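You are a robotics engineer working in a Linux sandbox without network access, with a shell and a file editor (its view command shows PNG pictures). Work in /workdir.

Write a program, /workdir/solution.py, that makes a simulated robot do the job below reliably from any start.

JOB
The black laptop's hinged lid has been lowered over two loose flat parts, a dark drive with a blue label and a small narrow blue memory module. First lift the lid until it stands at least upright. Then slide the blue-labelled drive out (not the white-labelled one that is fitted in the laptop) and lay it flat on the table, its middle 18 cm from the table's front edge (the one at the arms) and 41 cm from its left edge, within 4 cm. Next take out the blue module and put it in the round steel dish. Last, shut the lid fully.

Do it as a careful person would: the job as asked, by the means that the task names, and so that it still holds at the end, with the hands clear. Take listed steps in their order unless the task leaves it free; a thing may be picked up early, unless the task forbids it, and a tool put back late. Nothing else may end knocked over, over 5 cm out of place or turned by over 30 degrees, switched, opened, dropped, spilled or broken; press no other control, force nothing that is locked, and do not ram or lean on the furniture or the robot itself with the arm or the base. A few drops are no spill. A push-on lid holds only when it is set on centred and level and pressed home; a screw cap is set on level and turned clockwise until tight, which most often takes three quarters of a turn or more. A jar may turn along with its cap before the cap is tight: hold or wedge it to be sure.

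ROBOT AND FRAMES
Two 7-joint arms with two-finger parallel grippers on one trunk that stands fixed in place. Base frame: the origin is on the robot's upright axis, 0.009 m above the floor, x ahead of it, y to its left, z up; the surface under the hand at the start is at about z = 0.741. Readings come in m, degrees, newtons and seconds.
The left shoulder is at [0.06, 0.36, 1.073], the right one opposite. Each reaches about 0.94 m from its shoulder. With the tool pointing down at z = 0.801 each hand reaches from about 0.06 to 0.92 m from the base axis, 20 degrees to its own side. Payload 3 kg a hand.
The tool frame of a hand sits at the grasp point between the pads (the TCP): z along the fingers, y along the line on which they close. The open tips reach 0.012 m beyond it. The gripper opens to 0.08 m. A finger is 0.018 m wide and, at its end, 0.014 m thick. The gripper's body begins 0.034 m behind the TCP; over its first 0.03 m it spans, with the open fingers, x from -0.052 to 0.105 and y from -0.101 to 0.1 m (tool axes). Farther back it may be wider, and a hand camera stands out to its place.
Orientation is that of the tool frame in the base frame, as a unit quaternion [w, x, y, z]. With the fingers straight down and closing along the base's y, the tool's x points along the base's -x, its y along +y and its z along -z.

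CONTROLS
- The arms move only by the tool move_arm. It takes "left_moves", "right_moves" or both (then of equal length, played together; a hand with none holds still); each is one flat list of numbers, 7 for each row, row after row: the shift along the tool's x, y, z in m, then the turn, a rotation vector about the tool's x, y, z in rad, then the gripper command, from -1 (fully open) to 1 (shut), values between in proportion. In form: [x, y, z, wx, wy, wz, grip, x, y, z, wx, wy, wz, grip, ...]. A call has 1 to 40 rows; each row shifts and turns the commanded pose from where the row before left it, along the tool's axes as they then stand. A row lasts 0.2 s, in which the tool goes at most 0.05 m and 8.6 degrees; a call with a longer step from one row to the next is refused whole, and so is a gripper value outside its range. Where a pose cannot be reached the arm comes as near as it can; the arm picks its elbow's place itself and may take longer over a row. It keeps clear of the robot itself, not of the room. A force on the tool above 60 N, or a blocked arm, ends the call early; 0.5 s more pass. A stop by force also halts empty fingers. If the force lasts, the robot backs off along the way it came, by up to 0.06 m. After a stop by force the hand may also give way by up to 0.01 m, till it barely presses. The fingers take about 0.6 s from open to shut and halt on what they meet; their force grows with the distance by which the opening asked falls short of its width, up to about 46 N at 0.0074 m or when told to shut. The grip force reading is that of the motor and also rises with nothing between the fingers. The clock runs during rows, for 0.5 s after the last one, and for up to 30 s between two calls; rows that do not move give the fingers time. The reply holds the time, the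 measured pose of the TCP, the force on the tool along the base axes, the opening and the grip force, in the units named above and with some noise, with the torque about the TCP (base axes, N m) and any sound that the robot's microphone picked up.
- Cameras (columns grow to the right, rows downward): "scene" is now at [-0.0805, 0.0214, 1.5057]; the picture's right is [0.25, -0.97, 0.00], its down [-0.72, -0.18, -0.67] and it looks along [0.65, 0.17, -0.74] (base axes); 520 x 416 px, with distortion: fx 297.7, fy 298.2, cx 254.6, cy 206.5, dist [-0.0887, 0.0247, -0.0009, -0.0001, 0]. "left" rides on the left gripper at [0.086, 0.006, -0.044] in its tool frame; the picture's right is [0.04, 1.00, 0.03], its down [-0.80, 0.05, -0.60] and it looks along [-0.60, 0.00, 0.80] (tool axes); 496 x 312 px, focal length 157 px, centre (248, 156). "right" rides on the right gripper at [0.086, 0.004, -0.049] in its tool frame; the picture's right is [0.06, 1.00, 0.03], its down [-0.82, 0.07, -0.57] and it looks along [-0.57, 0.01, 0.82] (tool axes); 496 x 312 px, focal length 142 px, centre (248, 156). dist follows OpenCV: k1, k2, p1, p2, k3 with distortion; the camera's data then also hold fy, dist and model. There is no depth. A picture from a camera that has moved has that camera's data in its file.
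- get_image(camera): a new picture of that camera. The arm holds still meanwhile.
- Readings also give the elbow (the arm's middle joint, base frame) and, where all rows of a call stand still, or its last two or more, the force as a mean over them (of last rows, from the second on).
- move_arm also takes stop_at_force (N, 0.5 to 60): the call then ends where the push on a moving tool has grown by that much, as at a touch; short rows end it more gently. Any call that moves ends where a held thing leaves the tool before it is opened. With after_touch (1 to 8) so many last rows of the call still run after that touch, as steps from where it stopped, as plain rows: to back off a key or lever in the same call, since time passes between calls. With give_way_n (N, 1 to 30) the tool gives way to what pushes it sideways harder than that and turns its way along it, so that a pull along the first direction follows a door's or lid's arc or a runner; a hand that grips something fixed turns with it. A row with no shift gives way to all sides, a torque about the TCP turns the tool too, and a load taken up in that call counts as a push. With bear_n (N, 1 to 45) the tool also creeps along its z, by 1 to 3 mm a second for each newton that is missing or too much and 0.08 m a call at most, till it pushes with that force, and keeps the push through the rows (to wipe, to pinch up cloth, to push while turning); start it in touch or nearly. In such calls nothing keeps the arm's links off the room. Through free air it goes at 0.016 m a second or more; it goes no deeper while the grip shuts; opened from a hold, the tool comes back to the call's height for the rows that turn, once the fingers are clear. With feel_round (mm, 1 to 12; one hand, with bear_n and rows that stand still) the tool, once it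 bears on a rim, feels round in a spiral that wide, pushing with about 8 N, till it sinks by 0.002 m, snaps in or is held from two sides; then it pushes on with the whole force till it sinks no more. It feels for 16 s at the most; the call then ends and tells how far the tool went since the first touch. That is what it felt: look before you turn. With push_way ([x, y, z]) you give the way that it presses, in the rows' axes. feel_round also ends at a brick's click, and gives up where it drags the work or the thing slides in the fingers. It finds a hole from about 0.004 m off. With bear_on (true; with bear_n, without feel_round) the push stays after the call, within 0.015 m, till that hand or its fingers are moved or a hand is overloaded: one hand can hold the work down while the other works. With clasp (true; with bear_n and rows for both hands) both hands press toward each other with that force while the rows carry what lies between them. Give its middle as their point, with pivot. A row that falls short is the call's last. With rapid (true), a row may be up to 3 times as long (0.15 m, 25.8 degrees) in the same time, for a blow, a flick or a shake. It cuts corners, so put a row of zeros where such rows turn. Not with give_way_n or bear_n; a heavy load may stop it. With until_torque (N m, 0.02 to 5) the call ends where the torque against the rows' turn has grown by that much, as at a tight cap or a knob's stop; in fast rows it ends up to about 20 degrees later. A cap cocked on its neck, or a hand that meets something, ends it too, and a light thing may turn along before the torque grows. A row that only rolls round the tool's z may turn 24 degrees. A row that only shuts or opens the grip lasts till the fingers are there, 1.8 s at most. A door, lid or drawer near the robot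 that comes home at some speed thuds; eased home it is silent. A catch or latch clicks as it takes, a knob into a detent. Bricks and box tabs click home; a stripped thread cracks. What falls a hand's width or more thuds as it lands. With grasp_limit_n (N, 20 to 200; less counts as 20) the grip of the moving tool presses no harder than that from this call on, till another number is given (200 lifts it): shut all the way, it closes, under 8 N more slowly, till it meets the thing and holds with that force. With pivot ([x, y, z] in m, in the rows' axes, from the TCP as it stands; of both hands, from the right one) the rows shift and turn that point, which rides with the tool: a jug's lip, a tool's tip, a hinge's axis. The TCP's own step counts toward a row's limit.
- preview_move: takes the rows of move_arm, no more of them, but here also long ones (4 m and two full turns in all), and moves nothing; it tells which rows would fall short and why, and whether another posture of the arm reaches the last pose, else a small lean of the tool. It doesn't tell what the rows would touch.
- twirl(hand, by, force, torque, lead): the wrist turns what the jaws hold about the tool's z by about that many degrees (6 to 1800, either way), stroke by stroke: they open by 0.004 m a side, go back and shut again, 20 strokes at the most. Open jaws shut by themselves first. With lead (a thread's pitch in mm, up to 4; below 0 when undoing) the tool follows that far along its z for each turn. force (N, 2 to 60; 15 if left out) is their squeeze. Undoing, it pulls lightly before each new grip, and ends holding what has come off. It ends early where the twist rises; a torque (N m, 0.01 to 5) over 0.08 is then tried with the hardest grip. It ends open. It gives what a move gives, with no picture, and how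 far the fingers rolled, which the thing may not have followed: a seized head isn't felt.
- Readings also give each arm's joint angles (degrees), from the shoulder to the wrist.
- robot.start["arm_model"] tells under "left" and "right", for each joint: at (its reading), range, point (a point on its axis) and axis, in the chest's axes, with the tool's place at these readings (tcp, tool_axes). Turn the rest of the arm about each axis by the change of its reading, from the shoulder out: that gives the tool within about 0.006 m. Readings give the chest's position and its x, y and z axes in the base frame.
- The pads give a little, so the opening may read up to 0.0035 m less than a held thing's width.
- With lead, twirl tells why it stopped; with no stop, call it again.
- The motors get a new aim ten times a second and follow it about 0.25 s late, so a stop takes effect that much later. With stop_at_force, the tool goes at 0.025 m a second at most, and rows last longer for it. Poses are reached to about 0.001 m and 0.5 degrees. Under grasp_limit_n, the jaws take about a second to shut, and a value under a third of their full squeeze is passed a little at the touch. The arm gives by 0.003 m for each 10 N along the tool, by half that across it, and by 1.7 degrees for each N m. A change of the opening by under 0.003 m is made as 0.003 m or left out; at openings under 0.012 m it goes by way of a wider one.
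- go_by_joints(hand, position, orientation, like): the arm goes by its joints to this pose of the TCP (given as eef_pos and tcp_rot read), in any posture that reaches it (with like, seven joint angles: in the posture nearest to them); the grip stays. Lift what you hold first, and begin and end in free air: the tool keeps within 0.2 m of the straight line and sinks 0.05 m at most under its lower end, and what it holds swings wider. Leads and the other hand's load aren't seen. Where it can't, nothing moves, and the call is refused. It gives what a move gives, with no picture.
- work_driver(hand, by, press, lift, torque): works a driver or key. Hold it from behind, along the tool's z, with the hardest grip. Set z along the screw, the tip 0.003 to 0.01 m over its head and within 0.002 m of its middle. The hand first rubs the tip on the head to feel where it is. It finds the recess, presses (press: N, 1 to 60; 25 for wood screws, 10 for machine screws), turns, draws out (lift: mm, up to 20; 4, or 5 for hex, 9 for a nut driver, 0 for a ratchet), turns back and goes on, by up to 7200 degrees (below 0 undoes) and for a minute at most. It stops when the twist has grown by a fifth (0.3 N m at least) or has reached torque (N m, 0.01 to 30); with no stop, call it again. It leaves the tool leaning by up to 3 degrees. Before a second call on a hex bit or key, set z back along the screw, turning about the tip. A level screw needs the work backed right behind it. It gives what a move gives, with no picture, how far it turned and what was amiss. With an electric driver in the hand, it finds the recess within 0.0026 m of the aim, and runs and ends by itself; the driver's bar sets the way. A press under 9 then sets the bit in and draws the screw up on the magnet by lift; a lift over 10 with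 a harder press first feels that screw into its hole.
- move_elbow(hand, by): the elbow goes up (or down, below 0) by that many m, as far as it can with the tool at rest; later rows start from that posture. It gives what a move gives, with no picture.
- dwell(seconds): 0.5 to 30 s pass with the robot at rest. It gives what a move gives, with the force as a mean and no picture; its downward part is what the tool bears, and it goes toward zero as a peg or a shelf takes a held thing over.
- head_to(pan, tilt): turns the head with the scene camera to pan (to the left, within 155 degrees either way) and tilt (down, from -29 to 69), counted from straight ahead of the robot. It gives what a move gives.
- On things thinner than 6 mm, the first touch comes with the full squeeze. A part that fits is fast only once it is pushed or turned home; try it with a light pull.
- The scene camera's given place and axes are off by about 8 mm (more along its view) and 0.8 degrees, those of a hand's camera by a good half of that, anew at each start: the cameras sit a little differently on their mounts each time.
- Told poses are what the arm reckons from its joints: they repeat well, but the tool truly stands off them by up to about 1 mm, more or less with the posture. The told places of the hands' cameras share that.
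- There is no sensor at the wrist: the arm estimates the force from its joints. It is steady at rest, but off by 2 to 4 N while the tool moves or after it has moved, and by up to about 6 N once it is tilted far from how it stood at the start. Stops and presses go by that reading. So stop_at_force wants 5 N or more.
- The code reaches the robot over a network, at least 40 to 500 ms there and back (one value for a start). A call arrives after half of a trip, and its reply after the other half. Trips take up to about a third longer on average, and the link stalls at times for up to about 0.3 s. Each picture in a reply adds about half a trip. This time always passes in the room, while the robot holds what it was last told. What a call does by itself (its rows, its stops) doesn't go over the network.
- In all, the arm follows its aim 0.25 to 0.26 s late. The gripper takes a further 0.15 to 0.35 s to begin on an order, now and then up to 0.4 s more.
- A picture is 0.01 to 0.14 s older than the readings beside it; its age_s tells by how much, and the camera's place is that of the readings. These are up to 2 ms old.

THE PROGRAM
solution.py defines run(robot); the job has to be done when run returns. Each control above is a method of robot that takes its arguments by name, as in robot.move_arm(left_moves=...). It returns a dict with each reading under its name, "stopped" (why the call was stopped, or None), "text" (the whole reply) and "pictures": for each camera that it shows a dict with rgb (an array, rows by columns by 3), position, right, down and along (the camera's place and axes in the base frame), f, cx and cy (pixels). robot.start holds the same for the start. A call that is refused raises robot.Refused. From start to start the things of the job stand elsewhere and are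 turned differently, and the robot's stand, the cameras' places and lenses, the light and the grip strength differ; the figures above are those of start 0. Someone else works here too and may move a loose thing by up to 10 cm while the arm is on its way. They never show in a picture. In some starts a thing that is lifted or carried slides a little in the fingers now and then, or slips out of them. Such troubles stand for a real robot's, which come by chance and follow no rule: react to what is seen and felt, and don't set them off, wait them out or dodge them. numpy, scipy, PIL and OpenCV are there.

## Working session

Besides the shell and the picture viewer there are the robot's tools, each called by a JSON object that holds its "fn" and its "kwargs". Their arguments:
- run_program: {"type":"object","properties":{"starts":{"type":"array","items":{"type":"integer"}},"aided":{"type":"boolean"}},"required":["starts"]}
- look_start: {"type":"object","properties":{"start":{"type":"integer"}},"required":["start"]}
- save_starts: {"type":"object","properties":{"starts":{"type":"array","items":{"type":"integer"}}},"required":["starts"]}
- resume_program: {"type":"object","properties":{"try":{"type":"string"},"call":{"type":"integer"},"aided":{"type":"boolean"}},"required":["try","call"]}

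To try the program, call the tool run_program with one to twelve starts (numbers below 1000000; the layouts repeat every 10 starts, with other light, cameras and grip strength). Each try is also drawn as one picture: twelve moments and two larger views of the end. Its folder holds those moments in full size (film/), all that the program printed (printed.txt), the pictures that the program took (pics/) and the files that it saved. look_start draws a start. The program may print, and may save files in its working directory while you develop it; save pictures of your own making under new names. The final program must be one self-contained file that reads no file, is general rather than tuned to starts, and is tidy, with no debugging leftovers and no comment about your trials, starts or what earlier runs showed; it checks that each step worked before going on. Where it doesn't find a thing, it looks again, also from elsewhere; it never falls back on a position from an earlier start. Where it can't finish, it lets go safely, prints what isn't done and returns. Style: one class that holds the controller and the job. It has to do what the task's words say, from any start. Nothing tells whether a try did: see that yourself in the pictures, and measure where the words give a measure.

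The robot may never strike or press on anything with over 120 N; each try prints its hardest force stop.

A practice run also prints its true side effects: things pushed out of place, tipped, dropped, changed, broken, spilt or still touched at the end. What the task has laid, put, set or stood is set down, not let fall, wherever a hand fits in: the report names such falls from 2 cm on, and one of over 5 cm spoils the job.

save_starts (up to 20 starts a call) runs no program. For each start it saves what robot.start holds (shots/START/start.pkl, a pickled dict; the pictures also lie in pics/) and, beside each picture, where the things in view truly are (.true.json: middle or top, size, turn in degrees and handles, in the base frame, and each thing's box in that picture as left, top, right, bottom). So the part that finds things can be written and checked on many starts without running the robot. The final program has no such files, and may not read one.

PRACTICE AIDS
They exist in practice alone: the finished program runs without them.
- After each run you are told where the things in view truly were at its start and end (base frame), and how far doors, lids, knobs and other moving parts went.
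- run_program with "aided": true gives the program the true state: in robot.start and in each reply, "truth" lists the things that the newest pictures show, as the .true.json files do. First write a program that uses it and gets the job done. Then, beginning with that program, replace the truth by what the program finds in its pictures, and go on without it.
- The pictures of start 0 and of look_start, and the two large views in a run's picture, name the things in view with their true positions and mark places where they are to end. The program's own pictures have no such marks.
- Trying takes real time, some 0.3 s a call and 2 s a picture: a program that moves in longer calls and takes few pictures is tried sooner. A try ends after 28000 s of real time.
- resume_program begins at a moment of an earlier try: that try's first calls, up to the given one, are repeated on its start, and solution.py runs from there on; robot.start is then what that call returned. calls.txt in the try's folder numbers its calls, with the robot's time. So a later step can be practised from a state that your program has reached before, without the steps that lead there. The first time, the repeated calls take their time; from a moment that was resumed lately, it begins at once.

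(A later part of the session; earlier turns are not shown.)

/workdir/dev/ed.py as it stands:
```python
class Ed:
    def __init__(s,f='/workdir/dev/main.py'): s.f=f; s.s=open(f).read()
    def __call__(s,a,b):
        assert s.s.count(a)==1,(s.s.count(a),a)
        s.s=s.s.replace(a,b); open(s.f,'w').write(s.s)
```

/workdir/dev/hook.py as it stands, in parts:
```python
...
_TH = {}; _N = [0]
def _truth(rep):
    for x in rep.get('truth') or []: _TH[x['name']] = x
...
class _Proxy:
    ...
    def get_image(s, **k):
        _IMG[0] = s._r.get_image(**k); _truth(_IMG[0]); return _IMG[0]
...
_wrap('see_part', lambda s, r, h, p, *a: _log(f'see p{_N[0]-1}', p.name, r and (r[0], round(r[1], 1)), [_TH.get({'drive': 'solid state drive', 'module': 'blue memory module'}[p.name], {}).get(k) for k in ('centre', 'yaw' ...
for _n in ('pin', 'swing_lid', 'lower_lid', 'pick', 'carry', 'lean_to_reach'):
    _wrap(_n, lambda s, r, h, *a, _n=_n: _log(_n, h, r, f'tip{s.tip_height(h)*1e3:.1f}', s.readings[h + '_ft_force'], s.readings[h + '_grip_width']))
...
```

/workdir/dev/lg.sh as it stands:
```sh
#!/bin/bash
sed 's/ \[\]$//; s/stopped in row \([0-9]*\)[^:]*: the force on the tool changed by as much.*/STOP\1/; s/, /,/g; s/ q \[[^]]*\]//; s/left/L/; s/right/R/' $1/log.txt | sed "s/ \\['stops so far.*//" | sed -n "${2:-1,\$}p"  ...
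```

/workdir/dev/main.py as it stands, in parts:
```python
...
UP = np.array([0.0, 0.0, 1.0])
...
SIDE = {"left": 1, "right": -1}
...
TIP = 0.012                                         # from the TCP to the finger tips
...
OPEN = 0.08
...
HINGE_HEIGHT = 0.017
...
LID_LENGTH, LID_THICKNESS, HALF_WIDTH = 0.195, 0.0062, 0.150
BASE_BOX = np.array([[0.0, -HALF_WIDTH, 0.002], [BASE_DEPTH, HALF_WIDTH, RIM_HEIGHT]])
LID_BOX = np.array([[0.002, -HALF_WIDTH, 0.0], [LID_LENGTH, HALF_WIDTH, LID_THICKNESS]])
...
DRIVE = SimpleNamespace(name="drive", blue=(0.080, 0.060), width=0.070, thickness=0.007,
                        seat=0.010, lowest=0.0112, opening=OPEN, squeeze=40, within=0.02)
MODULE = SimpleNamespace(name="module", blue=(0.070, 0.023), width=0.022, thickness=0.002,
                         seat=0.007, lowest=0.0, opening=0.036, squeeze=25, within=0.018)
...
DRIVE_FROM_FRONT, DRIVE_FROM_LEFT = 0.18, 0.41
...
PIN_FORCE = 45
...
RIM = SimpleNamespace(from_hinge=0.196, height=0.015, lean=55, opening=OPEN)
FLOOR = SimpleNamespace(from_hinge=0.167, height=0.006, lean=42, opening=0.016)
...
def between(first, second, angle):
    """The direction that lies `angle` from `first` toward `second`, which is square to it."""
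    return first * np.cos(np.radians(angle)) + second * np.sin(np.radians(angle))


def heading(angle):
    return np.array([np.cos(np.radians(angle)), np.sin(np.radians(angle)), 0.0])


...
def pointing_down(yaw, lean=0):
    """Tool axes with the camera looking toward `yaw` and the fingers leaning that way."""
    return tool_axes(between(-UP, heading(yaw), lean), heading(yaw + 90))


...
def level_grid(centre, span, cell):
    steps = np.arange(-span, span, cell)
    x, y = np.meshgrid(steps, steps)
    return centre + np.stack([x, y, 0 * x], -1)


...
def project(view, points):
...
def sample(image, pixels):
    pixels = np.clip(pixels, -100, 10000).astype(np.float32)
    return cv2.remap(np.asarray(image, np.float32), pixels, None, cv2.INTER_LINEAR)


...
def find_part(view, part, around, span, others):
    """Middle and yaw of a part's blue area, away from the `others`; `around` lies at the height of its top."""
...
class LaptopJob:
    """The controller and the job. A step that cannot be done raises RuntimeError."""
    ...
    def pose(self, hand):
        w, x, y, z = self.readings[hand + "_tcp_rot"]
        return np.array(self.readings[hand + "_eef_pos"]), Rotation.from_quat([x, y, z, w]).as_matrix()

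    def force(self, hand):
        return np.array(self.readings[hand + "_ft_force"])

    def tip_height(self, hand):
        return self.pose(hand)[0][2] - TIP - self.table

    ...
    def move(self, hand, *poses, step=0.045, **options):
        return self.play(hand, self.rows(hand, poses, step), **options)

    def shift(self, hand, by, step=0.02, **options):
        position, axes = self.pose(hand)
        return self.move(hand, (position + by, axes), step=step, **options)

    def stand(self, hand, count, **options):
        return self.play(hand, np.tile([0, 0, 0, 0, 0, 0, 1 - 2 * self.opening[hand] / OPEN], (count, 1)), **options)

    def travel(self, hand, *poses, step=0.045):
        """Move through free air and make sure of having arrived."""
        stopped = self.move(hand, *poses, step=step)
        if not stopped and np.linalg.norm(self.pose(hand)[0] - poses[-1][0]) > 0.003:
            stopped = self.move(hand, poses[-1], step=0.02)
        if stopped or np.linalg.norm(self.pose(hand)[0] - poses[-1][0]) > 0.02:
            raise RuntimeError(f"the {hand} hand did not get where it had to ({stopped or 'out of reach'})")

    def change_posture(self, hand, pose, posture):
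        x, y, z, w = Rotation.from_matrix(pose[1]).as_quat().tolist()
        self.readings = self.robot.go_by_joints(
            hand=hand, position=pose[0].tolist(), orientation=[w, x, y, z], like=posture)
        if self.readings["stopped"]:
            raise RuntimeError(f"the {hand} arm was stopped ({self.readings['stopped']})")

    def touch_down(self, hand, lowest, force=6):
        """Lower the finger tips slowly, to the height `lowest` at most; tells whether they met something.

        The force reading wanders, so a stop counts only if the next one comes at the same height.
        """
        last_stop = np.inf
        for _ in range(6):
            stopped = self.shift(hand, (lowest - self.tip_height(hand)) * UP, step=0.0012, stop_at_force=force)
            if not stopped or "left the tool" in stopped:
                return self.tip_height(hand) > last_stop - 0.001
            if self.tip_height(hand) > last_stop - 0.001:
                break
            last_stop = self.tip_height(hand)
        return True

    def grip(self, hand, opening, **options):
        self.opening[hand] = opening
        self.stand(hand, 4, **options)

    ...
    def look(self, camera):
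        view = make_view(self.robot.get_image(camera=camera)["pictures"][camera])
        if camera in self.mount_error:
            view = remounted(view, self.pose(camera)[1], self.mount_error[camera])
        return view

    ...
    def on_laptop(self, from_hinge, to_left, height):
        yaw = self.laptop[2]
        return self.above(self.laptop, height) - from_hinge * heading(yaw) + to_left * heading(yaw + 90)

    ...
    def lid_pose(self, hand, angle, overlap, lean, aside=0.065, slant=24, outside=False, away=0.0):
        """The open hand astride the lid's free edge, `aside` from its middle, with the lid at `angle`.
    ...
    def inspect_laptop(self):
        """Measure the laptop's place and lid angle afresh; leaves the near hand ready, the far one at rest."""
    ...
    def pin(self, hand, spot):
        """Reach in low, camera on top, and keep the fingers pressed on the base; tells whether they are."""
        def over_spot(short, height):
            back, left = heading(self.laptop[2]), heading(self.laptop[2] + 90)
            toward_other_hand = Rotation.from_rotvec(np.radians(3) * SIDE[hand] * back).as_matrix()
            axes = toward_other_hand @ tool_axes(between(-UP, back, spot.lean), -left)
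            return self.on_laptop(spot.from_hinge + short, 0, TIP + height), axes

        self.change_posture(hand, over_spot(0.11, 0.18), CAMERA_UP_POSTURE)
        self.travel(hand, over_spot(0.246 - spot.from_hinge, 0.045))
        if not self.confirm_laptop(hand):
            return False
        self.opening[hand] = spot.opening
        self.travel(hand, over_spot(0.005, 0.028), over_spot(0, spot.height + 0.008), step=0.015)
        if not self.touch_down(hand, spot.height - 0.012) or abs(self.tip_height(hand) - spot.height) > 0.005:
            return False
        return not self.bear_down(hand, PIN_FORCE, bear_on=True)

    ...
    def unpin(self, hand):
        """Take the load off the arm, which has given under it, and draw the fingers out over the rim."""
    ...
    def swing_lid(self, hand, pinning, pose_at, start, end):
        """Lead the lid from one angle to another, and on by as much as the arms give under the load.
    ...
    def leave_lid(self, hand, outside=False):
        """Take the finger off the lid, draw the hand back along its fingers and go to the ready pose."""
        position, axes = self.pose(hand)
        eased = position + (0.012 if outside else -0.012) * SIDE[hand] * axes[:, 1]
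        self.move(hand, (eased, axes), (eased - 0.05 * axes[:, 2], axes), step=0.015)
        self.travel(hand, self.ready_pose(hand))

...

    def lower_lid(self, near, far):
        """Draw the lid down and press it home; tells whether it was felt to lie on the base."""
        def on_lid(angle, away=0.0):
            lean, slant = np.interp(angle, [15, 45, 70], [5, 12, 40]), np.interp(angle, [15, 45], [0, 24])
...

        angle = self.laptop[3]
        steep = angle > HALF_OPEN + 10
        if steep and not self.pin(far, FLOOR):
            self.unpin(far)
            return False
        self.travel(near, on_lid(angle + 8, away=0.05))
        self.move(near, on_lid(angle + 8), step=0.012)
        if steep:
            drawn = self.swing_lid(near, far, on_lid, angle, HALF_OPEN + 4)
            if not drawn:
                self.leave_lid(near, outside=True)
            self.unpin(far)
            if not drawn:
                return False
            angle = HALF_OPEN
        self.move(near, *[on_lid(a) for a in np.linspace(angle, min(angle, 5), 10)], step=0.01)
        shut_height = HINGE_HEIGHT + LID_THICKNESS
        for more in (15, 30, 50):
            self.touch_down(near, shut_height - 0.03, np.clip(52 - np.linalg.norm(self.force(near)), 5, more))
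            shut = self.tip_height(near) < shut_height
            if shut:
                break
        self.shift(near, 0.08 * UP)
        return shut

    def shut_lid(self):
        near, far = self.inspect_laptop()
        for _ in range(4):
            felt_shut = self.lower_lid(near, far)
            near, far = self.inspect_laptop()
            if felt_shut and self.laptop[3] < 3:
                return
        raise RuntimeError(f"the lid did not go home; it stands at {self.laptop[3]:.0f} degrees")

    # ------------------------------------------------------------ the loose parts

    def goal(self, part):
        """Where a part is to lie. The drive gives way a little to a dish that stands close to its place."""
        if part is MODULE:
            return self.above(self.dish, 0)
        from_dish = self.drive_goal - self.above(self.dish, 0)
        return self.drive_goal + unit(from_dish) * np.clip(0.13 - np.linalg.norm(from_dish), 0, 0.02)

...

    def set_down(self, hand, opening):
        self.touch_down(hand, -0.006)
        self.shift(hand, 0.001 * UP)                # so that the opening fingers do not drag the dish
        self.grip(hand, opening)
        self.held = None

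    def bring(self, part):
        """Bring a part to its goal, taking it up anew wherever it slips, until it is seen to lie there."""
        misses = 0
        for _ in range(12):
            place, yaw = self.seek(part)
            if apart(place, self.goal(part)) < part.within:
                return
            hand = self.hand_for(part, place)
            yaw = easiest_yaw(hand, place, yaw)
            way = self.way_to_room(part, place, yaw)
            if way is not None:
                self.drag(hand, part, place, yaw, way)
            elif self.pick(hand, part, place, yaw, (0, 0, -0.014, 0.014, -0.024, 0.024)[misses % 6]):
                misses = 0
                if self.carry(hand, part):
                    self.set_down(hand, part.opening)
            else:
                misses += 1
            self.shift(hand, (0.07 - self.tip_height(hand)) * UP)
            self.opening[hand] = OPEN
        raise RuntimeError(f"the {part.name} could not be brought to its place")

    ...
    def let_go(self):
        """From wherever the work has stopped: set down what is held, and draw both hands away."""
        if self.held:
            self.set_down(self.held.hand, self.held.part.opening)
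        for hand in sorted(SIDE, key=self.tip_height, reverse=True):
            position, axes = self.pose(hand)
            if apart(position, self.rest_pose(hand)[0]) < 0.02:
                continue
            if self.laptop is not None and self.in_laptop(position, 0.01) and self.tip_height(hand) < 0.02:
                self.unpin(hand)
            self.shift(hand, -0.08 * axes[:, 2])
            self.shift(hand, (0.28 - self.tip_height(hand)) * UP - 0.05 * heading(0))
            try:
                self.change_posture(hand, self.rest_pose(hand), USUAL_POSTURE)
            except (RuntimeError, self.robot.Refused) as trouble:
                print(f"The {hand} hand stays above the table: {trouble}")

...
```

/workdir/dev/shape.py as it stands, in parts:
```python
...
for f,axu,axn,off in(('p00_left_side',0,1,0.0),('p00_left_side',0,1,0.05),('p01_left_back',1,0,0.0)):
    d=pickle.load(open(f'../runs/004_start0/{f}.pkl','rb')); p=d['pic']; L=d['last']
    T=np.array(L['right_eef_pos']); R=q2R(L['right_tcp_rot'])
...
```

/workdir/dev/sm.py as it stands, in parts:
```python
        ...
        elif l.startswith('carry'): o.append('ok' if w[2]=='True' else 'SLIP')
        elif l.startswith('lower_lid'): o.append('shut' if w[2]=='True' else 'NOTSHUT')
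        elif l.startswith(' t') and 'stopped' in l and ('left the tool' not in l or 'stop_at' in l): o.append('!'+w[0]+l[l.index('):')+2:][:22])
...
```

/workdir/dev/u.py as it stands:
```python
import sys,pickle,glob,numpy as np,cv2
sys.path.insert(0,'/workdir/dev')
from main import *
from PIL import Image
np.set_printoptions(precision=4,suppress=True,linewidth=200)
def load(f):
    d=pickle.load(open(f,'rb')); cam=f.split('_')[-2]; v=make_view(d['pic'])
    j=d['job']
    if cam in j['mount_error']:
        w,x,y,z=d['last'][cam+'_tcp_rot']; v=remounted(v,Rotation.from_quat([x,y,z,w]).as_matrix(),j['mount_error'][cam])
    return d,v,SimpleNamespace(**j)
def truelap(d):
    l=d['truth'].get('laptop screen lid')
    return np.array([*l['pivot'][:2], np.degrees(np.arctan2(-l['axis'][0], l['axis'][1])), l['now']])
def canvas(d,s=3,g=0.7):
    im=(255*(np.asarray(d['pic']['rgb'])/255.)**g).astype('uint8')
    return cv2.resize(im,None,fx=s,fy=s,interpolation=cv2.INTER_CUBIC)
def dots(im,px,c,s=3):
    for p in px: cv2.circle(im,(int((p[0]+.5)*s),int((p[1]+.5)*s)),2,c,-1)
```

View /workdir/dev/m.png

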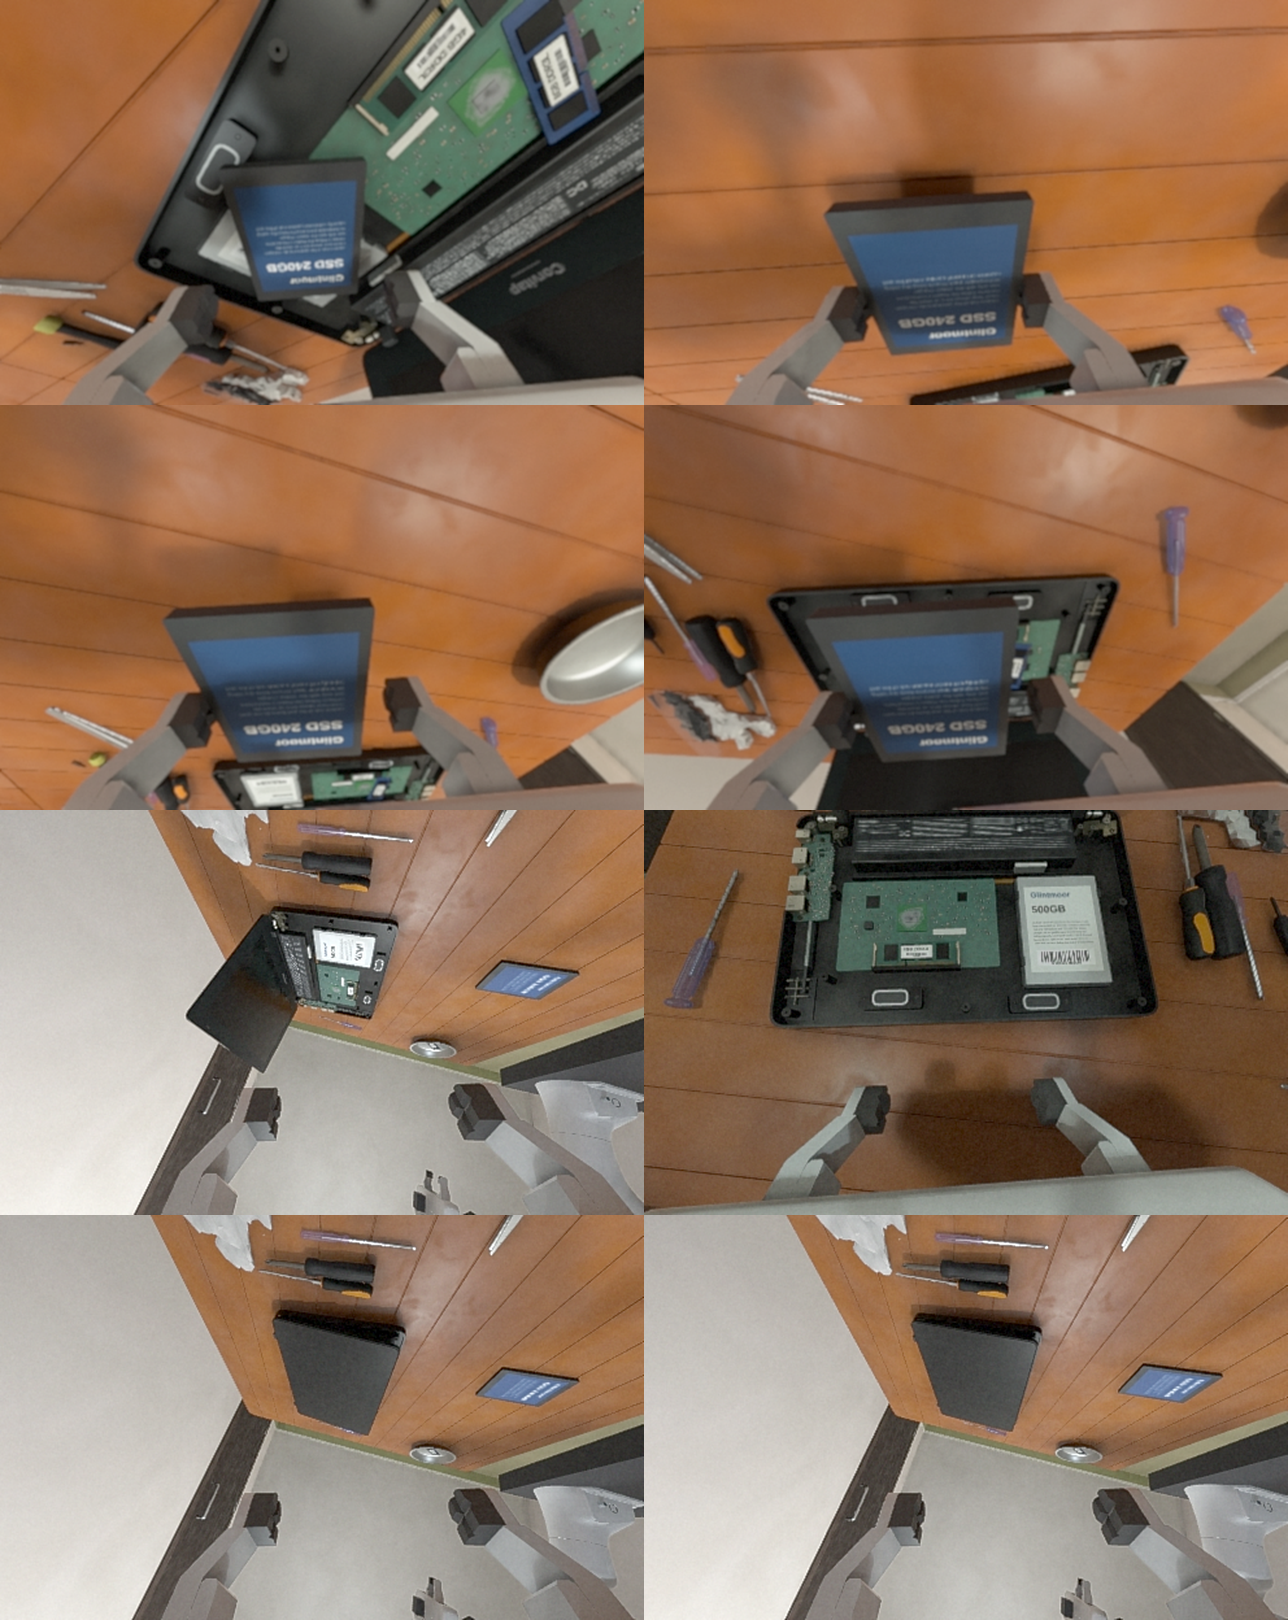

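```bash
cd /workdir && grep -n '12[0-9]\.' runs/017_start39/calls.txt | tr '\n' ';'; dev/lg.sh runs/017_start36 '1,$' 200 | sed 's/  */ /g' | grep -A22 'see p12' | cut -c1-150;  dev/lg.sh runs/017_start36 '1,$' 200 | sed 's/  */ /g' | grep  '^see' | tail -22 | cut -c1-130; python - <<'E'
import sys; sys.path.insert(0,'dev')
from u import *
ims=[]
for f,box in (('runs/017_start39/p09*',(120,180,220,260)),('runs/017_start39/p10*',(120,190,220,270)),('runs/017_start39/p11*',(120,190,220,270))):
    d,v,j=load(glob.glob(f)[0]); im=canvas(d,4,0.55); x0,y0,x1,y1=[4*k for k in box]; ims.append(im[y0:y1,x0:x1])
top=np.hstack(ims)
b=[]
for f in ('p14','p16'):
    d,v,j=load(glob.glob(f'runs/017_start36/{f}*')[0]); b.append(cv2.resize(canvas(d,2,0.8),(600,378),interpolation=cv2.INTER_AREA))
Image.fromarray(np.vstack([top,np.hstack(b)])).save('dev/m.png')
E
```

```text
63:63 120.7 s move_arm;64:64 121.4 s move_arm;65:65 123.0 s move_arm;66:66 124.4 s move_arm;67:67 126.0 s move_arm;68:68 126.0 s get_image;69:69 128.3 s move_arm;70:70 128.4 s get_image;see p12 module (array([0.7562,0.0931,0.7649]),18.4) [[0.756,0.092,0.764],18.0,2] dish [0.4005 0.0923]
 t159.0 l p[0.7559 0.0935 0.7937] tip25.8 F[-0.1,-0.5,0.9] w0.036 
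 t163.6 l p[0.7569 0.0944 0.7759] tip8.0 F[0.5,-0.3,1.7] w0.036 stop_at_force TOUCH 
 t165.2 l p[0.7569 0.0943 0.7759] tip8.0 F[0.1,-0.9,1.3] w0.036 stop_at_force TOUCH 
 t167.7 l p[0.7569 0.0944 0.7759] tip8.0 F[0.0,-0.7,1.1] w0.0211 grasp_limit_n 
pick L True tip8.0 [0.0,-0.7,1.1] 0.0211
 t168.9 l p[0.7559 0.0926 0.7911] tip23.2 F[-0.3,-0.9,-0.6] w0.0211 
 t171.7 l p[0.6152 0.0423 0.8006] tip32.7 F[-1.0,0.3,0.9] w0.0211 
 t175.4 l p[0.4005 0.092 0.8019] tip34.0 F[-0.5,0.2,0.9] w0.0211 
 t176.8 l p[0.4009 0.0917 0.8008] tip32.9 F[-0.6,1.4,1.0] w0.0211 
carry L True tip32.9 [-0.6,1.4,1.0] 0.0211
 t183.0 l p[0.401 0.0916 0.7725] tip4.6 F[-1.0,-0.9,1.2] w0.0211 stop_at_force TOUCH 
 t184.4 l p[0.4013 0.0916 0.7725] tip4.6 F[-0.9,-0.9,1.2] w0.0211 stop_at_force TOUCH 
 t185.3 l p[0.4003 0.0915 0.7735] tip5.6 F[-0.6,-0.6,-0.2] w0.0211 
 t187.3 l p[0.4004 0.0915 0.7734] tip5.5 F[-0.6,-0.7,-0.1] w0.036 
 t188.9 l p[0.401 0.0921 0.8381] tip70.2 F[-0.1,-0.2,0.2] w0.036 
 t191.1 l p[0.4016 0.0915 0.8361] tip68.2 F[-0.3,-0.8,1.5] w0.0799 
see p14 module None [[0.398,0.092,0.761],-13.0,0] dish [0.4025 0.0923]
 t194.3 l p[ 0.6842 -0.0045 0.8762] tip108.3 F[0.4,-1.2,0.4] w0.0799 
see p15 module None [[0.398,0.092,0.761],-13.0,0] dish [0.4025 0.0923]
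 t197.0 l p[0.6604 0.0601 0.8754] tip107.5 F[-1.1,-0.8,0.8] w0.0799 
see p16 module (array([ 0.8091,-0.0537, 0.7649]),111.4) [[0.398,0.092,0.761],-13.0,0] dish [0.4025 0.0923]
 t201.2 l p[0.4192 0.4 1.0873] tip319.4 F[0.5,-0.8,1.6] w0.0799 
see p12 module (array([0.7562,0.0931,0.7649]),18.4) [[0.756,0.092,0.764],18.0,2] dish [0.4005 0.0923]
see p14 module None [[0.398,0.092,0.761],-13.0,0] dish [0.4025 0.0923]
see p15 module None [[0.398,0.092,0.761],-13.0,0] dish [0.4025 0.0923]
see p16 module (array([ 0.8091,-0.0537, 0.7649]),111.4) [[0.398,0.092,0.761],-13.0,0] dish [0.4025 0.0923]
see p17 module None [[0.398,0.092,0.761],-13.0,0] dish [0.4025 0.0923]
see p18 module None [[0.398,0.092,0.761],-13.0,0] dish [0.4025 0.0923]
see p19 module None [[0.398,0.092,0.761],-13.0,0] dish [0.4025 0.0923]
see p20 module (array([ 0.8104,-0.0529, 0.7649]),116.6) [[0.398,0.092,0.761],-13.0,0] dish [0.4025 0.0923]
see p21 module None [[0.398,0.092,0.761],-13.0,0] dish [0.4025 0.0923]
see p22 module None [[0.398,0.092,0.761],-13.0,0] dish [0.4025 0.0923]
see p23 module None [[0.398,0.092,0.761],-13.0,0] dish [0.4025 0.0923]
see p24 module (array([ 0.8114,-0.0527, 0.7649]),115.0) [[0.398,0.092,0.761],-13.0,0] dish [0.4025 0.0923]
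see p25 module None [[0.398,0.092,0.761],-13.0,0] dish [0.4025 0.0923]
see p26 module None [[0.398,0.092,0.761],-13.0,0] dish [0.4025 0.0923]
see p27 module None [[0.398,0.092,0.761],-13.0,0] dish [0.4025 0.0923]
see p28 module None [[0.398,0.092,0.761],-13.0,0] dish [0.4025 0.0923]
see p29 module None [[0.398,0.092,0.761],-13.0,0] dish [0.4025 0.0923]
see p30 module None [[0.398,0.092,0.761],-13.0,0] dish [0.4025 0.0923]
see p31 module None [[0.398,0.092,0.761],-13.0,0] dish [0.4025 0.0923]
see p32 module (array([0.3981,0.093 ,0.7619]),166.0) [[0.398,0.092,0.761],-13.0,0] dish [0.4025 0.0923]
see p36 drive (array([ 0.4838,-0.0867, 0.7629]),173.7) [[0.483,-0.087,0.759],84.0,0] dish [0.4025 0.0923]
see p37 module (array([0.3979,0.0933,0.7619]),168.3) [[0.398,0.092,0.761],-13.0,0] dish [0.4025 0.0923]
```

View /workdir/dev/m.png

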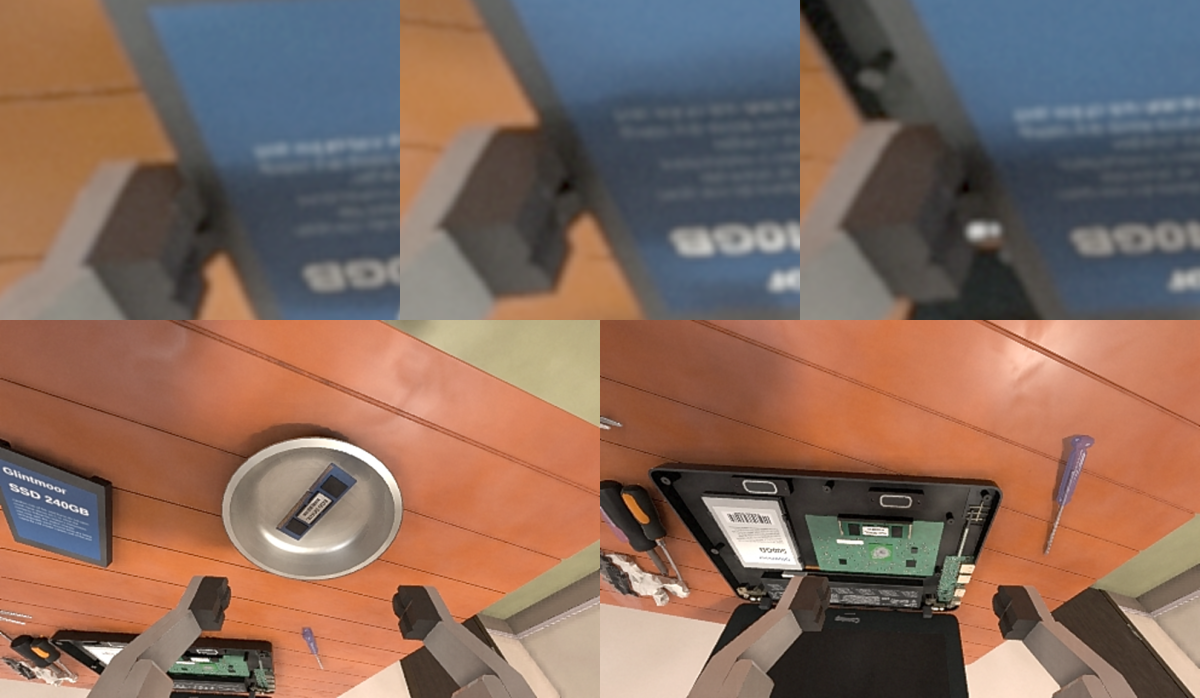

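```bash
cd /workdir && cat > dev/x2.py <<'E'
def _d(s, tag):
    s.robot.get_image(camera='right'); d = _TH['solid state drive']
    print(tag, d['centre'], d['yaw'], d['tilt'], s.pose('right')[0], s.force('right'), s.readings['right_wrist_torque'], s.readings['right_grip_width'])
def run(robot):
    _truth(robot.start); s = LaptopJob(_Proxy(robot)); s.table = 0.7433; h = 'right'
    s.stand(h, 2); _d(s, 'start')
    def down(): s.shift(h, (0.012 - s.tip_height(h)) * UP); s.touch_down(h, -0.006)
    def up(tag): s.shift(h, (0.04 - s.tip_height(h)) * UP); _d(s, tag)
    down(); _d(s, 'down'); up('plain')
    down(); s.shift(h, 0.002 * UP); p, R = s.pose(h)
    s.move(h, *[(p, R @ Rotation.from_rotvec([0, np.radians(a), 0]).as_matrix()) for a in (7, -7, 0)]); _d(s, 'rocked'); up('rock')
    down(); s.grip(h, 0.0, grasp_limit_n=25); s.grip(h, OPEN); up('regrip')
E
cat dev/main.py dev/hook.py dev/x2.py > solution.py
```

```text
(no output)
```

{"fn": "resume_program", "kwargs": {"try": "017_start39", "call": 67, "aided": true}}

```text
start 39: the program ran to its end; ended at 155 s after 23 calls; force stops 0; side effects: none; picture: runs/018_start39/film.png
truly, at the start (base frame, m): laptop screen lid middle [0.799, -0.05, 0.788], turned to 15.0 degrees (shut 0.0, open 130.0); solid state drive middle [0.774, -0.126, 0.757], turned -129.0 degrees; table front strip top [0.403, -0.416, 0.743], turned -97.0 degrees; steel screw dish middle [0.502, 0.139, 0.754], turned 114.0 degrees; clear purple screwdriver middle [0.67, 0.14, 0.748], turned 37.0 degrees; tweezer leaf middle [0.665, -0.311, 0.748], turned to -0.0 degrees (shut 0.0, open 3.0); steel tweezers middle [0.669, -0.308, 0.743], turned 40.0 degrees; right laptop speaker middle [0.719, -0.124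, 0.749], turned -81.0 degrees
truly, at the end (base frame, m): laptop screen lid middle [0.912, -0.032, 0.855], turned to 100.2 degrees (shut 0.0, open 130.0); solid state drive middle [0.495, -0.122, 0.746], turned -80.0 degrees; table front strip top [0.403, -0.416, 0.743], turned -97.0 degrees; blue memory module middle [0.792, 0.019, 0.751], turned -178.0 degrees; steel screw dish middle [0.502, 0.139, 0.754], turned 114.0 degrees; right laptop speaker middle [0.72, -0.123, 0.749], turned -81.0 degrees; left laptop speaker middle [0.708, -0.003, 0.749], turned -81.0 degrees; tweezer leaf middle [0.665, -0.311, 0.748], turned to -0.0 degrees (shut 0.0, open 3.0); steel tweezers middle [0.669, -0.308, 0.743], turned 40.0 degrees; memory module middle [0.749, -0.017, 0.75], turned -81.0 degrees; clear purple screwdriver middle [0.67, 0.14, 0.748], turned 37.0 degrees; hard drive middle [0.788, -0.138, 0.749], turned -81.0 degrees; opened laptop middle [0.796, -0.05, 0.75], turned -81.0 degrees; long black and orange screwdriver middle [0.826, -0.262, 0.751], turned -5.0 degrees; yellow-capped precision screwdriver middle [0.751, -0.334, 0.748], turned -1.0 degrees; screwdriver bit middle [0.729, -0.364, 0.745], turned 34.0 degrees
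truly, parts that move: laptop screen lid turns from 0 (shut) to 130 (open) degrees: 15 at the start, 14.4 to 100.2 on the way, 100.2 at the end; tweezer leaf turns from 0 (shut) to 3 (open) degrees: -0 at the start, -0 to -0 on the way, -0 at the end; keyboard ribbon end turns from 0 (shut) to 80 (open) degrees: -0 at the start, -0 to -0 on the way, -0 at the end; keyboard ribbon fold turns from 0 (shut) to 80 (open) degrees: -1.6 at the start, -1.6 to -1.6 on the way, -1.6 at the end; silver foil tape turns from 0 (shut) to 150 (open) degrees: -0 at the start, -0 to -0 on the way, -0 at the end
start [0.495, -0.127, 0.814] -80.0 1 [ 0.4941 -0.1224  0.823 ] [ 0.4 -0.8 -0.9] [0.03, 0.06, -0.21] 0.0797
down [0.495, -0.126, 0.746] -80.0 0 [ 0.4944 -0.1218  0.7553] [ 0.3  0.  -2.2] [-0.2, 0.06, -0.28] 0.0797
plain [0.495, -0.126, 0.746] -80.0 0 [ 0.4937 -0.1229  0.7945] [ 0.2 -0.2 -1.1] [0.17, -0.03, -0.04] 0.0797
rocked [0.495, -0.126, 0.746] -80.0 0 [ 0.4943 -0.1219  0.7568] [-0.3 -1.2 -2.2] [0.07, 0.16, -0.15] 0.0797
rock [0.495, -0.126, 0.746] -80.0 0 [ 0.4939 -0.1224  0.7953] [ 0.7  0.4 -1.8] [-0.21, 0.29, -0.14] 0.0797
regrip [0.495, -0.122, 0.746] -80.0 0 [ 0.4935 -0.1221  0.7951] [-0.2 -0.7 -0.7] [-0.24, 0.0, -0.28] 0.0799
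```

```bash
cd /workdir && cat dev/tp.py; python - <<'E'
import sys; sys.path.insert(0,'dev')
from u import *
rows=[]
for f,c in (('017_start36/p14',(0.398,0.092,0.762)),('017_start36/p16',(0.809,-0.054,0.765)),('014_start21/p16',None),('017_start36/p32',(0.398,0.092,0.762))):
    d,v,j=load(glob.glob(f'runs/{f}*')[0])
    if c is None: c=d['truth']['blue memory module']['centre']
    g=level_grid(np.array(c),0.07,0.0005); px=project(v,g)
    rgb=np.stack([sample(x,px) for x in (v.r,v.g,v.b)],-1); bl=sample(v.blueness,px)
    a=(255*(rgb.clip(0,255)/255)**.7).astype('uint8'); b=cv2.applyColorMap(np.uint8(np.clip((bl+.1)/.4,0,1)*255),cv2.COLORMAP_JET)[...,::-1]
    rows.append(np.vstack([a,b]))
    raw=np.asarray(d['pic']['rgb'],float); print(f,(v.r.mean()/(raw[...,0]+1).mean()).round(3),(v.g.mean()/(raw[...,1]+1).mean()).round(3),(v.b.mean()/(raw[...,2]+1).mean()).round(3),v.white)
Image.fromarray(np.hstack(rows)).save('dev/m.png')
E
```

```text
from u import *
import re,main
for r in sys.argv[1:]:
    o=[]
    for l in open(r+'/log.txt'):
        m=re.match(r'see p(\d+) (\w+)',l)
        if not m: continue
        f=glob.glob(f'{r}/p{int(m[1]):02d}_*')[0]; d,v,j=load(f)
        J=LaptopJob.__new__(LaptopJob); vars(J).update(vars(j)); J.look=lambda h:v
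        part=DRIVE if m[2]=='drive' else MODULE
        t=d['truth'].get({'drive': 'solid state drive', 'module': 'blue memory module'}[m[2]])
        h=f.split('_')[-2]
        g=J.see_part(h,part,np.array(d['last'][h+'_eef_pos']),0.22)
        o.append(f'{m[2][0]}{m[1]}:'+('None' if g is None else '%.0f,%.0f,%.0f'%(1e3*(g[0]-t['centre'])@heading(g[1]),1e3*(g[0]-t['centre'])@heading(g[1]+90),(g[1]-t['yaw']+45)%90-45) if t else 'ok'))
    print(r,*o)
017_start36/p14 0.883 1.01 1.14 193.0428
017_start36/p16 0.891 1.01 1.127 200.48158
014_start21/p16 0.896 1.003 1.128 162.0205
017_start36/p32 0.88 1.011 1.143 194.70607
```

View /workdir/dev/m.png

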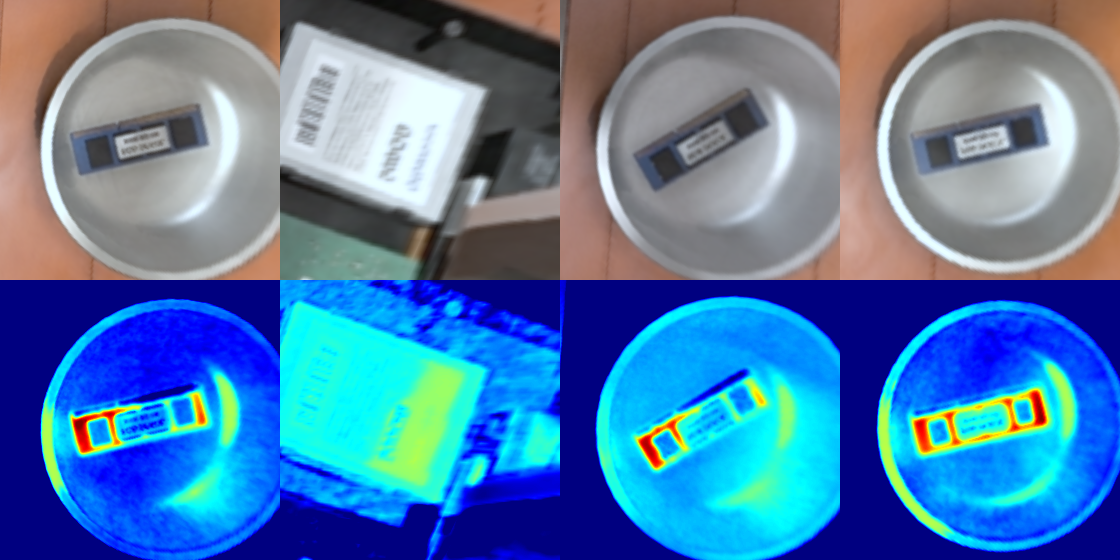

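```bash
cd /workdir && cat > /tmp/e.py <<'E'
import sys; sys.path.insert(0,'/workdir/dev')
from ed import Ed
e=Ed()
e('''        blueness=np.minimum(2.5 * (b - g) / (b + g + 30), (b - r) / (b + r + 30)),''',
'''        blueness=np.minimum(2.5 * (b - g) / (b + g + 30), (b - r) / (b + r + 30)) * (r < 0.7 * white.mean()),''')
e('ndimage.grey_opening(sample(view.blueness, project(view, patch)), 5)','ndimage.grey_opening(sample(view.blueness, project(view, patch)), 4)')
E
python /tmp/e.py; nproc; cd dev; ls -d ../runs/01[3467]_* | xargs -P 4 -n 3 python tp.py | sed 's/..\/runs\///; s/-0/0/g' | sort
```

```text
2
013_start20 d9:0,-1,1 d10:-1,-1,1 d12:0,-1,0 m13:0,-3,5 m14:0,-1,1 m16:-1,0,1 d20:0,-1,0 m21:-1,0,1
013_start21 d9:1,-2,0 d10:0,-1,0 d12:0,0,0 m13:1,0,1 m14:0,0,-1 m15:0,1,0 m16:-1,0,0 m17:-1,1,0 m18:None m19:None m20:None m21:None m22:None m23:0,0,0 m24:-1,0,0 m25:0,0,0 m26:None m27:None m28:None m29:None m30:None m31:0,0,0
013_start23 d9:-1,0,0 d10:0,1,-1 d12:-1,0,0 m13:-2,2,4 m14:-1,1,1 m16:0,0,0 d20:-1,0,0 m21:0,0,0
013_start24 d9:-2,-2,0 d10:-2,-1,0 d12:-1,-1,1 m13:-2,-5,6 m14:-1,-1,0 m16:-3,-3,-4 m17:None m18:None m19:None m20:None m21:2,-3,1 m22:-3,-2,0 d26:-1,-1,1 m27:-3,-2,-2 m28:None m29:None m30:None m31:None m32:2,-2,1
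013_start25 d9:-1,-1,0 d10:0,0,0 d12:0,0,1 m13:2,2,-3 m14:0,1,0 m16:-2,0,-1 d20:0,0,0 m21:-2,0,0
013_start26 d9:1,1,0 d10:0,1,0 d12:0,0,0 m13:2,-2,6 m14:0,0,1 m16:-1,0,0 d20:0,1,0 m21:0,0,0
013_start28 d9:2,1,0 d10:0,1,0 d12:1,0,0 m13:-2,-2,0 m14:-1,0,0 m16:1,0,2 d20:1,0,0 m21:1,1,1
013_start29 d9:-1,-1,0 d10:-1,0,0 d12:0,-1,0 m13:3,-2,3 m14:1,-1,1 m15:0,0,1 m16:0,-1,2 m18:-1,-1,0 d22:0,-1,0 m23:-1,-1,-1
014_start21 d9:1,-1,1 d10:0,-1,0 d12:1,0,0 m13:1,-1,-1 m14:0,0,-1 m16:0,-1,3 m17:None m18:None m19:None m20:None m21:None m22:0,-1,-2 d26:1,0,0 m27:0,0,0
014_start24 d9:-2,-1,0 d10:-1,0,0 d12:0,0,1 m13:0,-2,-1 m14:-1,-1,-2 m16:2,5,-4 d20:-1,0,1 m21:1,4,-1
014_start25 d9:-1,-1,0 d10:-1,0,1 d12:-1,1,0 m13:2,-1,4 m14:1,1,0 m16:0,-1,1 d20:-1,1,0 m21:1,0,0
014_start29 d9:-1,-1,0 d10:-1,0,0 d11:-2,-1,-1 d12:-2,0,0 d14:0,0,0 m15:4,-4,6 m16:1,-1,0 m18:1,2,-2 d22:0,0,0 m23:1,2,-3
014_start30 d9:0,-3,0 d10:-2,0,1 d12:-1,1,0 m13:3,0,0 m14:1,-1,-1 m15:0,-1,0 m16:-1,-1,0 m18:0,1,0 d22:-1,0,0 m23:-1,2,-2
014_start31 d9:1,-1,0 d10:0,-1,0 d12:0,0,0 m13:1,2,-2 m14:1,0,1 m16:0,0,-1 d20:0,0,0 m21:-1,0,-1
014_start32 d10:-2,0,0 d11:-2,-1,0 d13:1,0,0 m14:-4,2,2 m15:0,0,0 m17:0,2,-2 d21:0,0,0 m22:0,1,-2
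014_start33
016_start19 d7:0,0,0 d8:0,1,0 d9:-1,-2,-1 d10:-4,-1,-2 d12:0,-1,0 m13:2,1,-1 m14:-1,1,-1 m16:0,4,-4 d20:-1,-1,0 m21:4,2,4
016_start33 d11:0,-1,0 d12:0,-1,0 d14:1,0,0 m15:-5,-2,-1 m16:-3,0,-1 m18:0,2,-2 d22:1,1,0 m23:0,-1,-2
017_start34 d7:-2,-2,0 d8:-1,-1,0 d10:-1,-1,0 m11:-1,-4,7 m12:-1,-1,-1 m14:1,3,-2 d18:-1,0,0 m19:2,4,-3
017_start35 d7:-1,-2,0 d8:0,0,0 d10:1,0,0 m11:1,2,-1 m12:0,0,0 m14:0,-1,1 d18:1,0,0 m19:0,-2,2
017_start36 d7:1,-2,0 d8:1,-1,-1 d10:-1,0,0 m11:0,1,0 m12:1,1,0 m14:1,-1,3 m15:None m16:None m17:None m18:None m19:None m20:None m21:None m22:None m23:None m24:None m25:None m26:None m27:None m28:None m29:None m30:None m31:None m32:1,-1,-1 d36:-1,0,0 m37:1,-1,1
017_start37 d8:-1,-1,0 d9:-2,0,-1 d11:0,0,0 m12:0,2,5 m13:0,-1,0 m15:1,0,2 d19:0,0,0 m20:1,1,1
017_start38 d7:1,0,1 d8:-1,1,0 d10:0,1,1 m11:1,2,5 m12:0,0,0 m14:3,4,-2 d18:0,1,1 m19:2,2,-1
017_start39 d7:0,-1,0 d8:1,0,0 d10:None d11:None
017_start40 d7:0,-1,0 d8:-1,-1,1 d9:-3,-2,1 d10:-5,-3,-3 d12:1,0,-1 m13:0,-3,4 m14:1,0,0 m16:1,2,1
017_start41 d7:1,0,0 d8:1,1,0 d10:-2,1,1 m11:0,-1,2 m12:0,1,-1 m14:0,1,0 d18:-2,1,1 m19:1,2,-1
017_start42 d7:-3,-1,0 d8:-1,-1,0 d10:-1,-1,0 m11:-2,-1,-1 m12:0,0,-1 m14:0,1,-1
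017_start43 d7:-1,0,-1 d8:0,0,0 d10:0,-1,0 m11:3,4,4 m12:1,1,1 m14:2,0,-2 d18:0,-1,0 m19:2,1,-2
```

```bash
cd /workdir && cat > /tmp/e.py <<'E'
import sys; sys.path.insert(0,'/workdir/dev')
from ed import Ed
e=Ed()
a=e.s.index('    def change_posture'); b=e.s.index('    def touch_down')
e(e.s[a:b],'''    def change_posture(self, hand, pose, posture):
        """Take up a posture at a pose or, where the arm finds no way there, higher and more to its own side."""
        x, y, z, w = Rotation.from_matrix(pose[1]).as_quat().tolist()
        for aside, higher in ((0, 0), (0.06, 0.03), (0.12, 0), (0, 0.08), (0.2, 0.08)):
            position = pose[0] + [0, aside * SIDE[hand], higher]
            try:
                self.readings = self.robot.go_by_joints(
                    hand=hand, position=position.tolist(), orientation=[w, x, y, z], like=posture)
            except self.robot.Refused:
                continue
            if self.readings["stopped"]:
                raise RuntimeError(f"the {hand} arm was stopped ({self.readings['stopped']})")
            return
        raise RuntimeError(f"the {hand} arm found no way to turn its hand over")

''')
e('''        def over_spot(short, height):''','''        def over_base(from_hinge, height, lean=spot.lean):''')
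e('between(-UP, back, spot.lean), -left)','between(-UP, back, lean), -left)')
e('self.on_laptop(spot.from_hinge + short, 0, TIP + height)','self.on_laptop(from_hinge, 0, TIP + height)')
e('over_spot(0.11, 0.18)','over_base(0.3, 0.18, RIM.lean)')
e('over_spot(0.246 - spot.from_hinge, 0.045)','over_base(0.246, 0.045)')
e('''        self.travel(hand, over_spot(0.005, 0.028), over_spot(0, spot.height + 0.008), step=0.015)
''','''        way_in = over_base(spot.from_hinge + 0.005, 0.028), over_base(spot.from_hinge, spot.height + 0.008)
        self.travel(hand, *way_in, step=0.015)
''')
a=e.s.index('    def lower_lid'); b=e.s.index('    # ------------------------------------------------------------ the loose parts')
e(e.s[a:b],'''    def lower_lid(self, near, far):
        """Draw the lid down until it is nearly shut. While it stands steep, the base has to be pinned."""
        def on_lid(angle, away=0.0):
            lean, slant = np.interp(angle, [15, 45, 70], [5, 12, 40]), np.interp(angle, [15, 45], [0, 24])
            return self.lid_pose(near, angle, 0.013, lean, 0.07, slant, outside=True, away=away)

        angle = self.laptop[3]
        steep = angle > HALF_OPEN + 10
        if steep and not self.pin(far, FLOOR):
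            self.unpin(far)
            return
        self.travel(near, on_lid(angle + 8, away=0.05))
        self.move(near, on_lid(angle + 8), step=0.012)
        if steep:
            if not self.swing_lid(near, far, on_lid, angle, HALF_OPEN + 4):
                self.leave_lid(near, outside=True)
                self.unpin(far)
                return
            self.unpin(far)
            angle = HALF_OPEN
        self.move(near, *[on_lid(lower) for lower in np.linspace(angle, 7, 10)], step=0.01)
        self.shift(near, 0.08 * UP)

    def press_lid(self, hand):
        """Press the nearly shut lid home at its edge; tells whether it was felt to lie on the base."""
        from_hinge, risen = LID_LENGTH * heading(max(self.laptop[3], 0))[:2]
        edge = self.on_laptop(from_hinge - 0.006, 0.06 * SIDE[hand], SHUT_HEIGHT + risen)
        self.opening[hand] = 0.0
        self.travel(hand, *[(edge + (TIP + height) * UP, pointing_down(self.laptop[2])) for height in (0.08, 0.025)])
        for force in (15, 30, 48):
            self.touch_down(hand, 0.0, force)
            gap = self.tip_height(hand) - SHUT_HEIGHT
            if gap < 0.002:
                break
        self.shift(hand, 0.08 * UP)
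        return -0.007 < gap < 0.002

    def shut_lid(self):
        for _ in range(7):
            near, far = self.inspect_laptop()
            if self.laptop[3] > NEARLY_SHUT:
                self.lower_lid(near, far)
            elif self.press_lid(near):
                self.inspect_laptop()
                if self.laptop[3] < NEARLY_SHUT / 2:
                    return
        raise RuntimeError(f"the lid did not go home; it stands at about {self.laptop[3]:.0f} degrees")

''')
e('HALF_OPEN, UPRIGHT, WIDE_OPEN = 48, 90, 100','NEARLY_SHUT, HALF_OPEN, UPRIGHT, WIDE_OPEN = 24, 48, 90, 100')
e('''BASE_BOX = ''','''SHUT_HEIGHT = HINGE_HEIGHT + LID_THICKNESS
BASE_BOX = ''')
a=e.s.index('    def set_down'); b=e.s.index('    def bring')
e(e.s[a:b],'''    def set_down(self, hand, part):
        """Set the held part down and let go. Should it cling to a pad and come up again, rock it off below."""
        self.touch_down(hand, -0.006)
        self.shift(hand, 0.001 * UP)                # so that the opening fingers do not drag the dish
        self.grip(hand, part.opening)
        self.held = None
        position, axes = self.pose(hand)
        for rock in (5, 9, 13):
            self.move(hand, (position + 0.065 * UP, axes), step=0.02)
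            at_tips = self.pose(hand)[0] + (TIP - part.thickness) * axes[:, 2]
            if find_part(self.look(hand), part, at_tips, 0.07, []) is None:
                return
            self.move(hand, (position + 0.01 * UP, axes), step=0.02)
            self.touch_down(hand, -0.006)
            turns = Rotation.from_euler("y", [[rock], [-rock], [0]], degrees=True).as_matrix()
            self.move(hand, *[(position + 0.001 * UP, axes @ turn) for turn in turns])
        raise RuntimeError(f"the {part.name} clings to the fingers")

''')
e('self.set_down(hand, part.opening)','self.set_down(hand, part)')
e('self.set_down(self.held.hand, self.held.part.opening)','self.set_down(self.held.hand, self.held.part)')
E
python /tmp/e.py; sed -i "s/'lower_lid', 'pick'/'press_lid', 'pick'/" dev/hook.py; sed -i "s/l.startswith('lower_lid'): o.append('shut' if/l.startswith('press_lid'): o.append('shut%.1f'%(float(w[3][3:])-80) if/" dev/sm.py
cd dev; python - <<'E'
from u import *
import re
# cling detector on: held pictures (should be found) and released pictures (should not)
for r in sorted(glob.glob('../runs/017_*')):
    seen={int(m[1]):m[2] for m in re.finditer(r'see p(\d+) (\w+)',open(r+'/log.txt').read())}
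    o=[]
    for f in sorted(glob.glob(r+'/p*_x.pkl')):
        h=f.split('_')[-2]; n=int(f.split('/p')[-1][:2])
        if h=='scene' or n<6: continue
        d,v,j=load(f); J=LaptopJob.__new__(LaptopJob); vars(J).update(vars(j)); J.readings=d['last']
        w=d['last'][h+'_grip_width']
        part=(DRIVE if j.held.part.name=='drive' else MODULE) if j.held else {'drive':DRIVE,'module':MODULE}.get(seen.get(n))
        if part is None or (not j.held and not .06<J.tip_height(h)<.075): continue
        p,R=J.pose(h); g=find_part(v,part,p+(TIP-part.thickness)*R[:,2],0.07,[])
        o.append(f"{part.name[0]}{n}{'H' if j.held else ''}:{'Y' if g else '-'}")
    print(r[-2:],*o)
E
```

```text
34 d9H:Y d10:- m13H:Y m14:- d18:- m19:-
35 d9H:Y d10:- m13H:Y m14:- d18:- m19:-
36 d9H:Y d10:- m13H:Y m14:- m18:- m22:- m26:- m30:- d36:- m37:-
37 d10H:Y d11:- m14H:Y m15:- d19:- m20:-
38 d9H:Y d10:- m13H:Y m14:- d18:- m19:-
39 d9H:Y d10:Y
40 d9:- d11H:Y d12:- m15H:Y m16:-
41 d9H:Y d10:- m13H:Y m14:- d18:- m19:-
42 d9H:Y d10:- m13H:Y m14:-
43 d9H:Y d10:- m13H:Y m14:- d18:- m19:-
```

```bash
cd /workdir && cat dev/main.py dev/hook.py > solution.py; python -c "import solution"; cp dev/main.py dev/main_v3.py
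```

```text
(no output)
```

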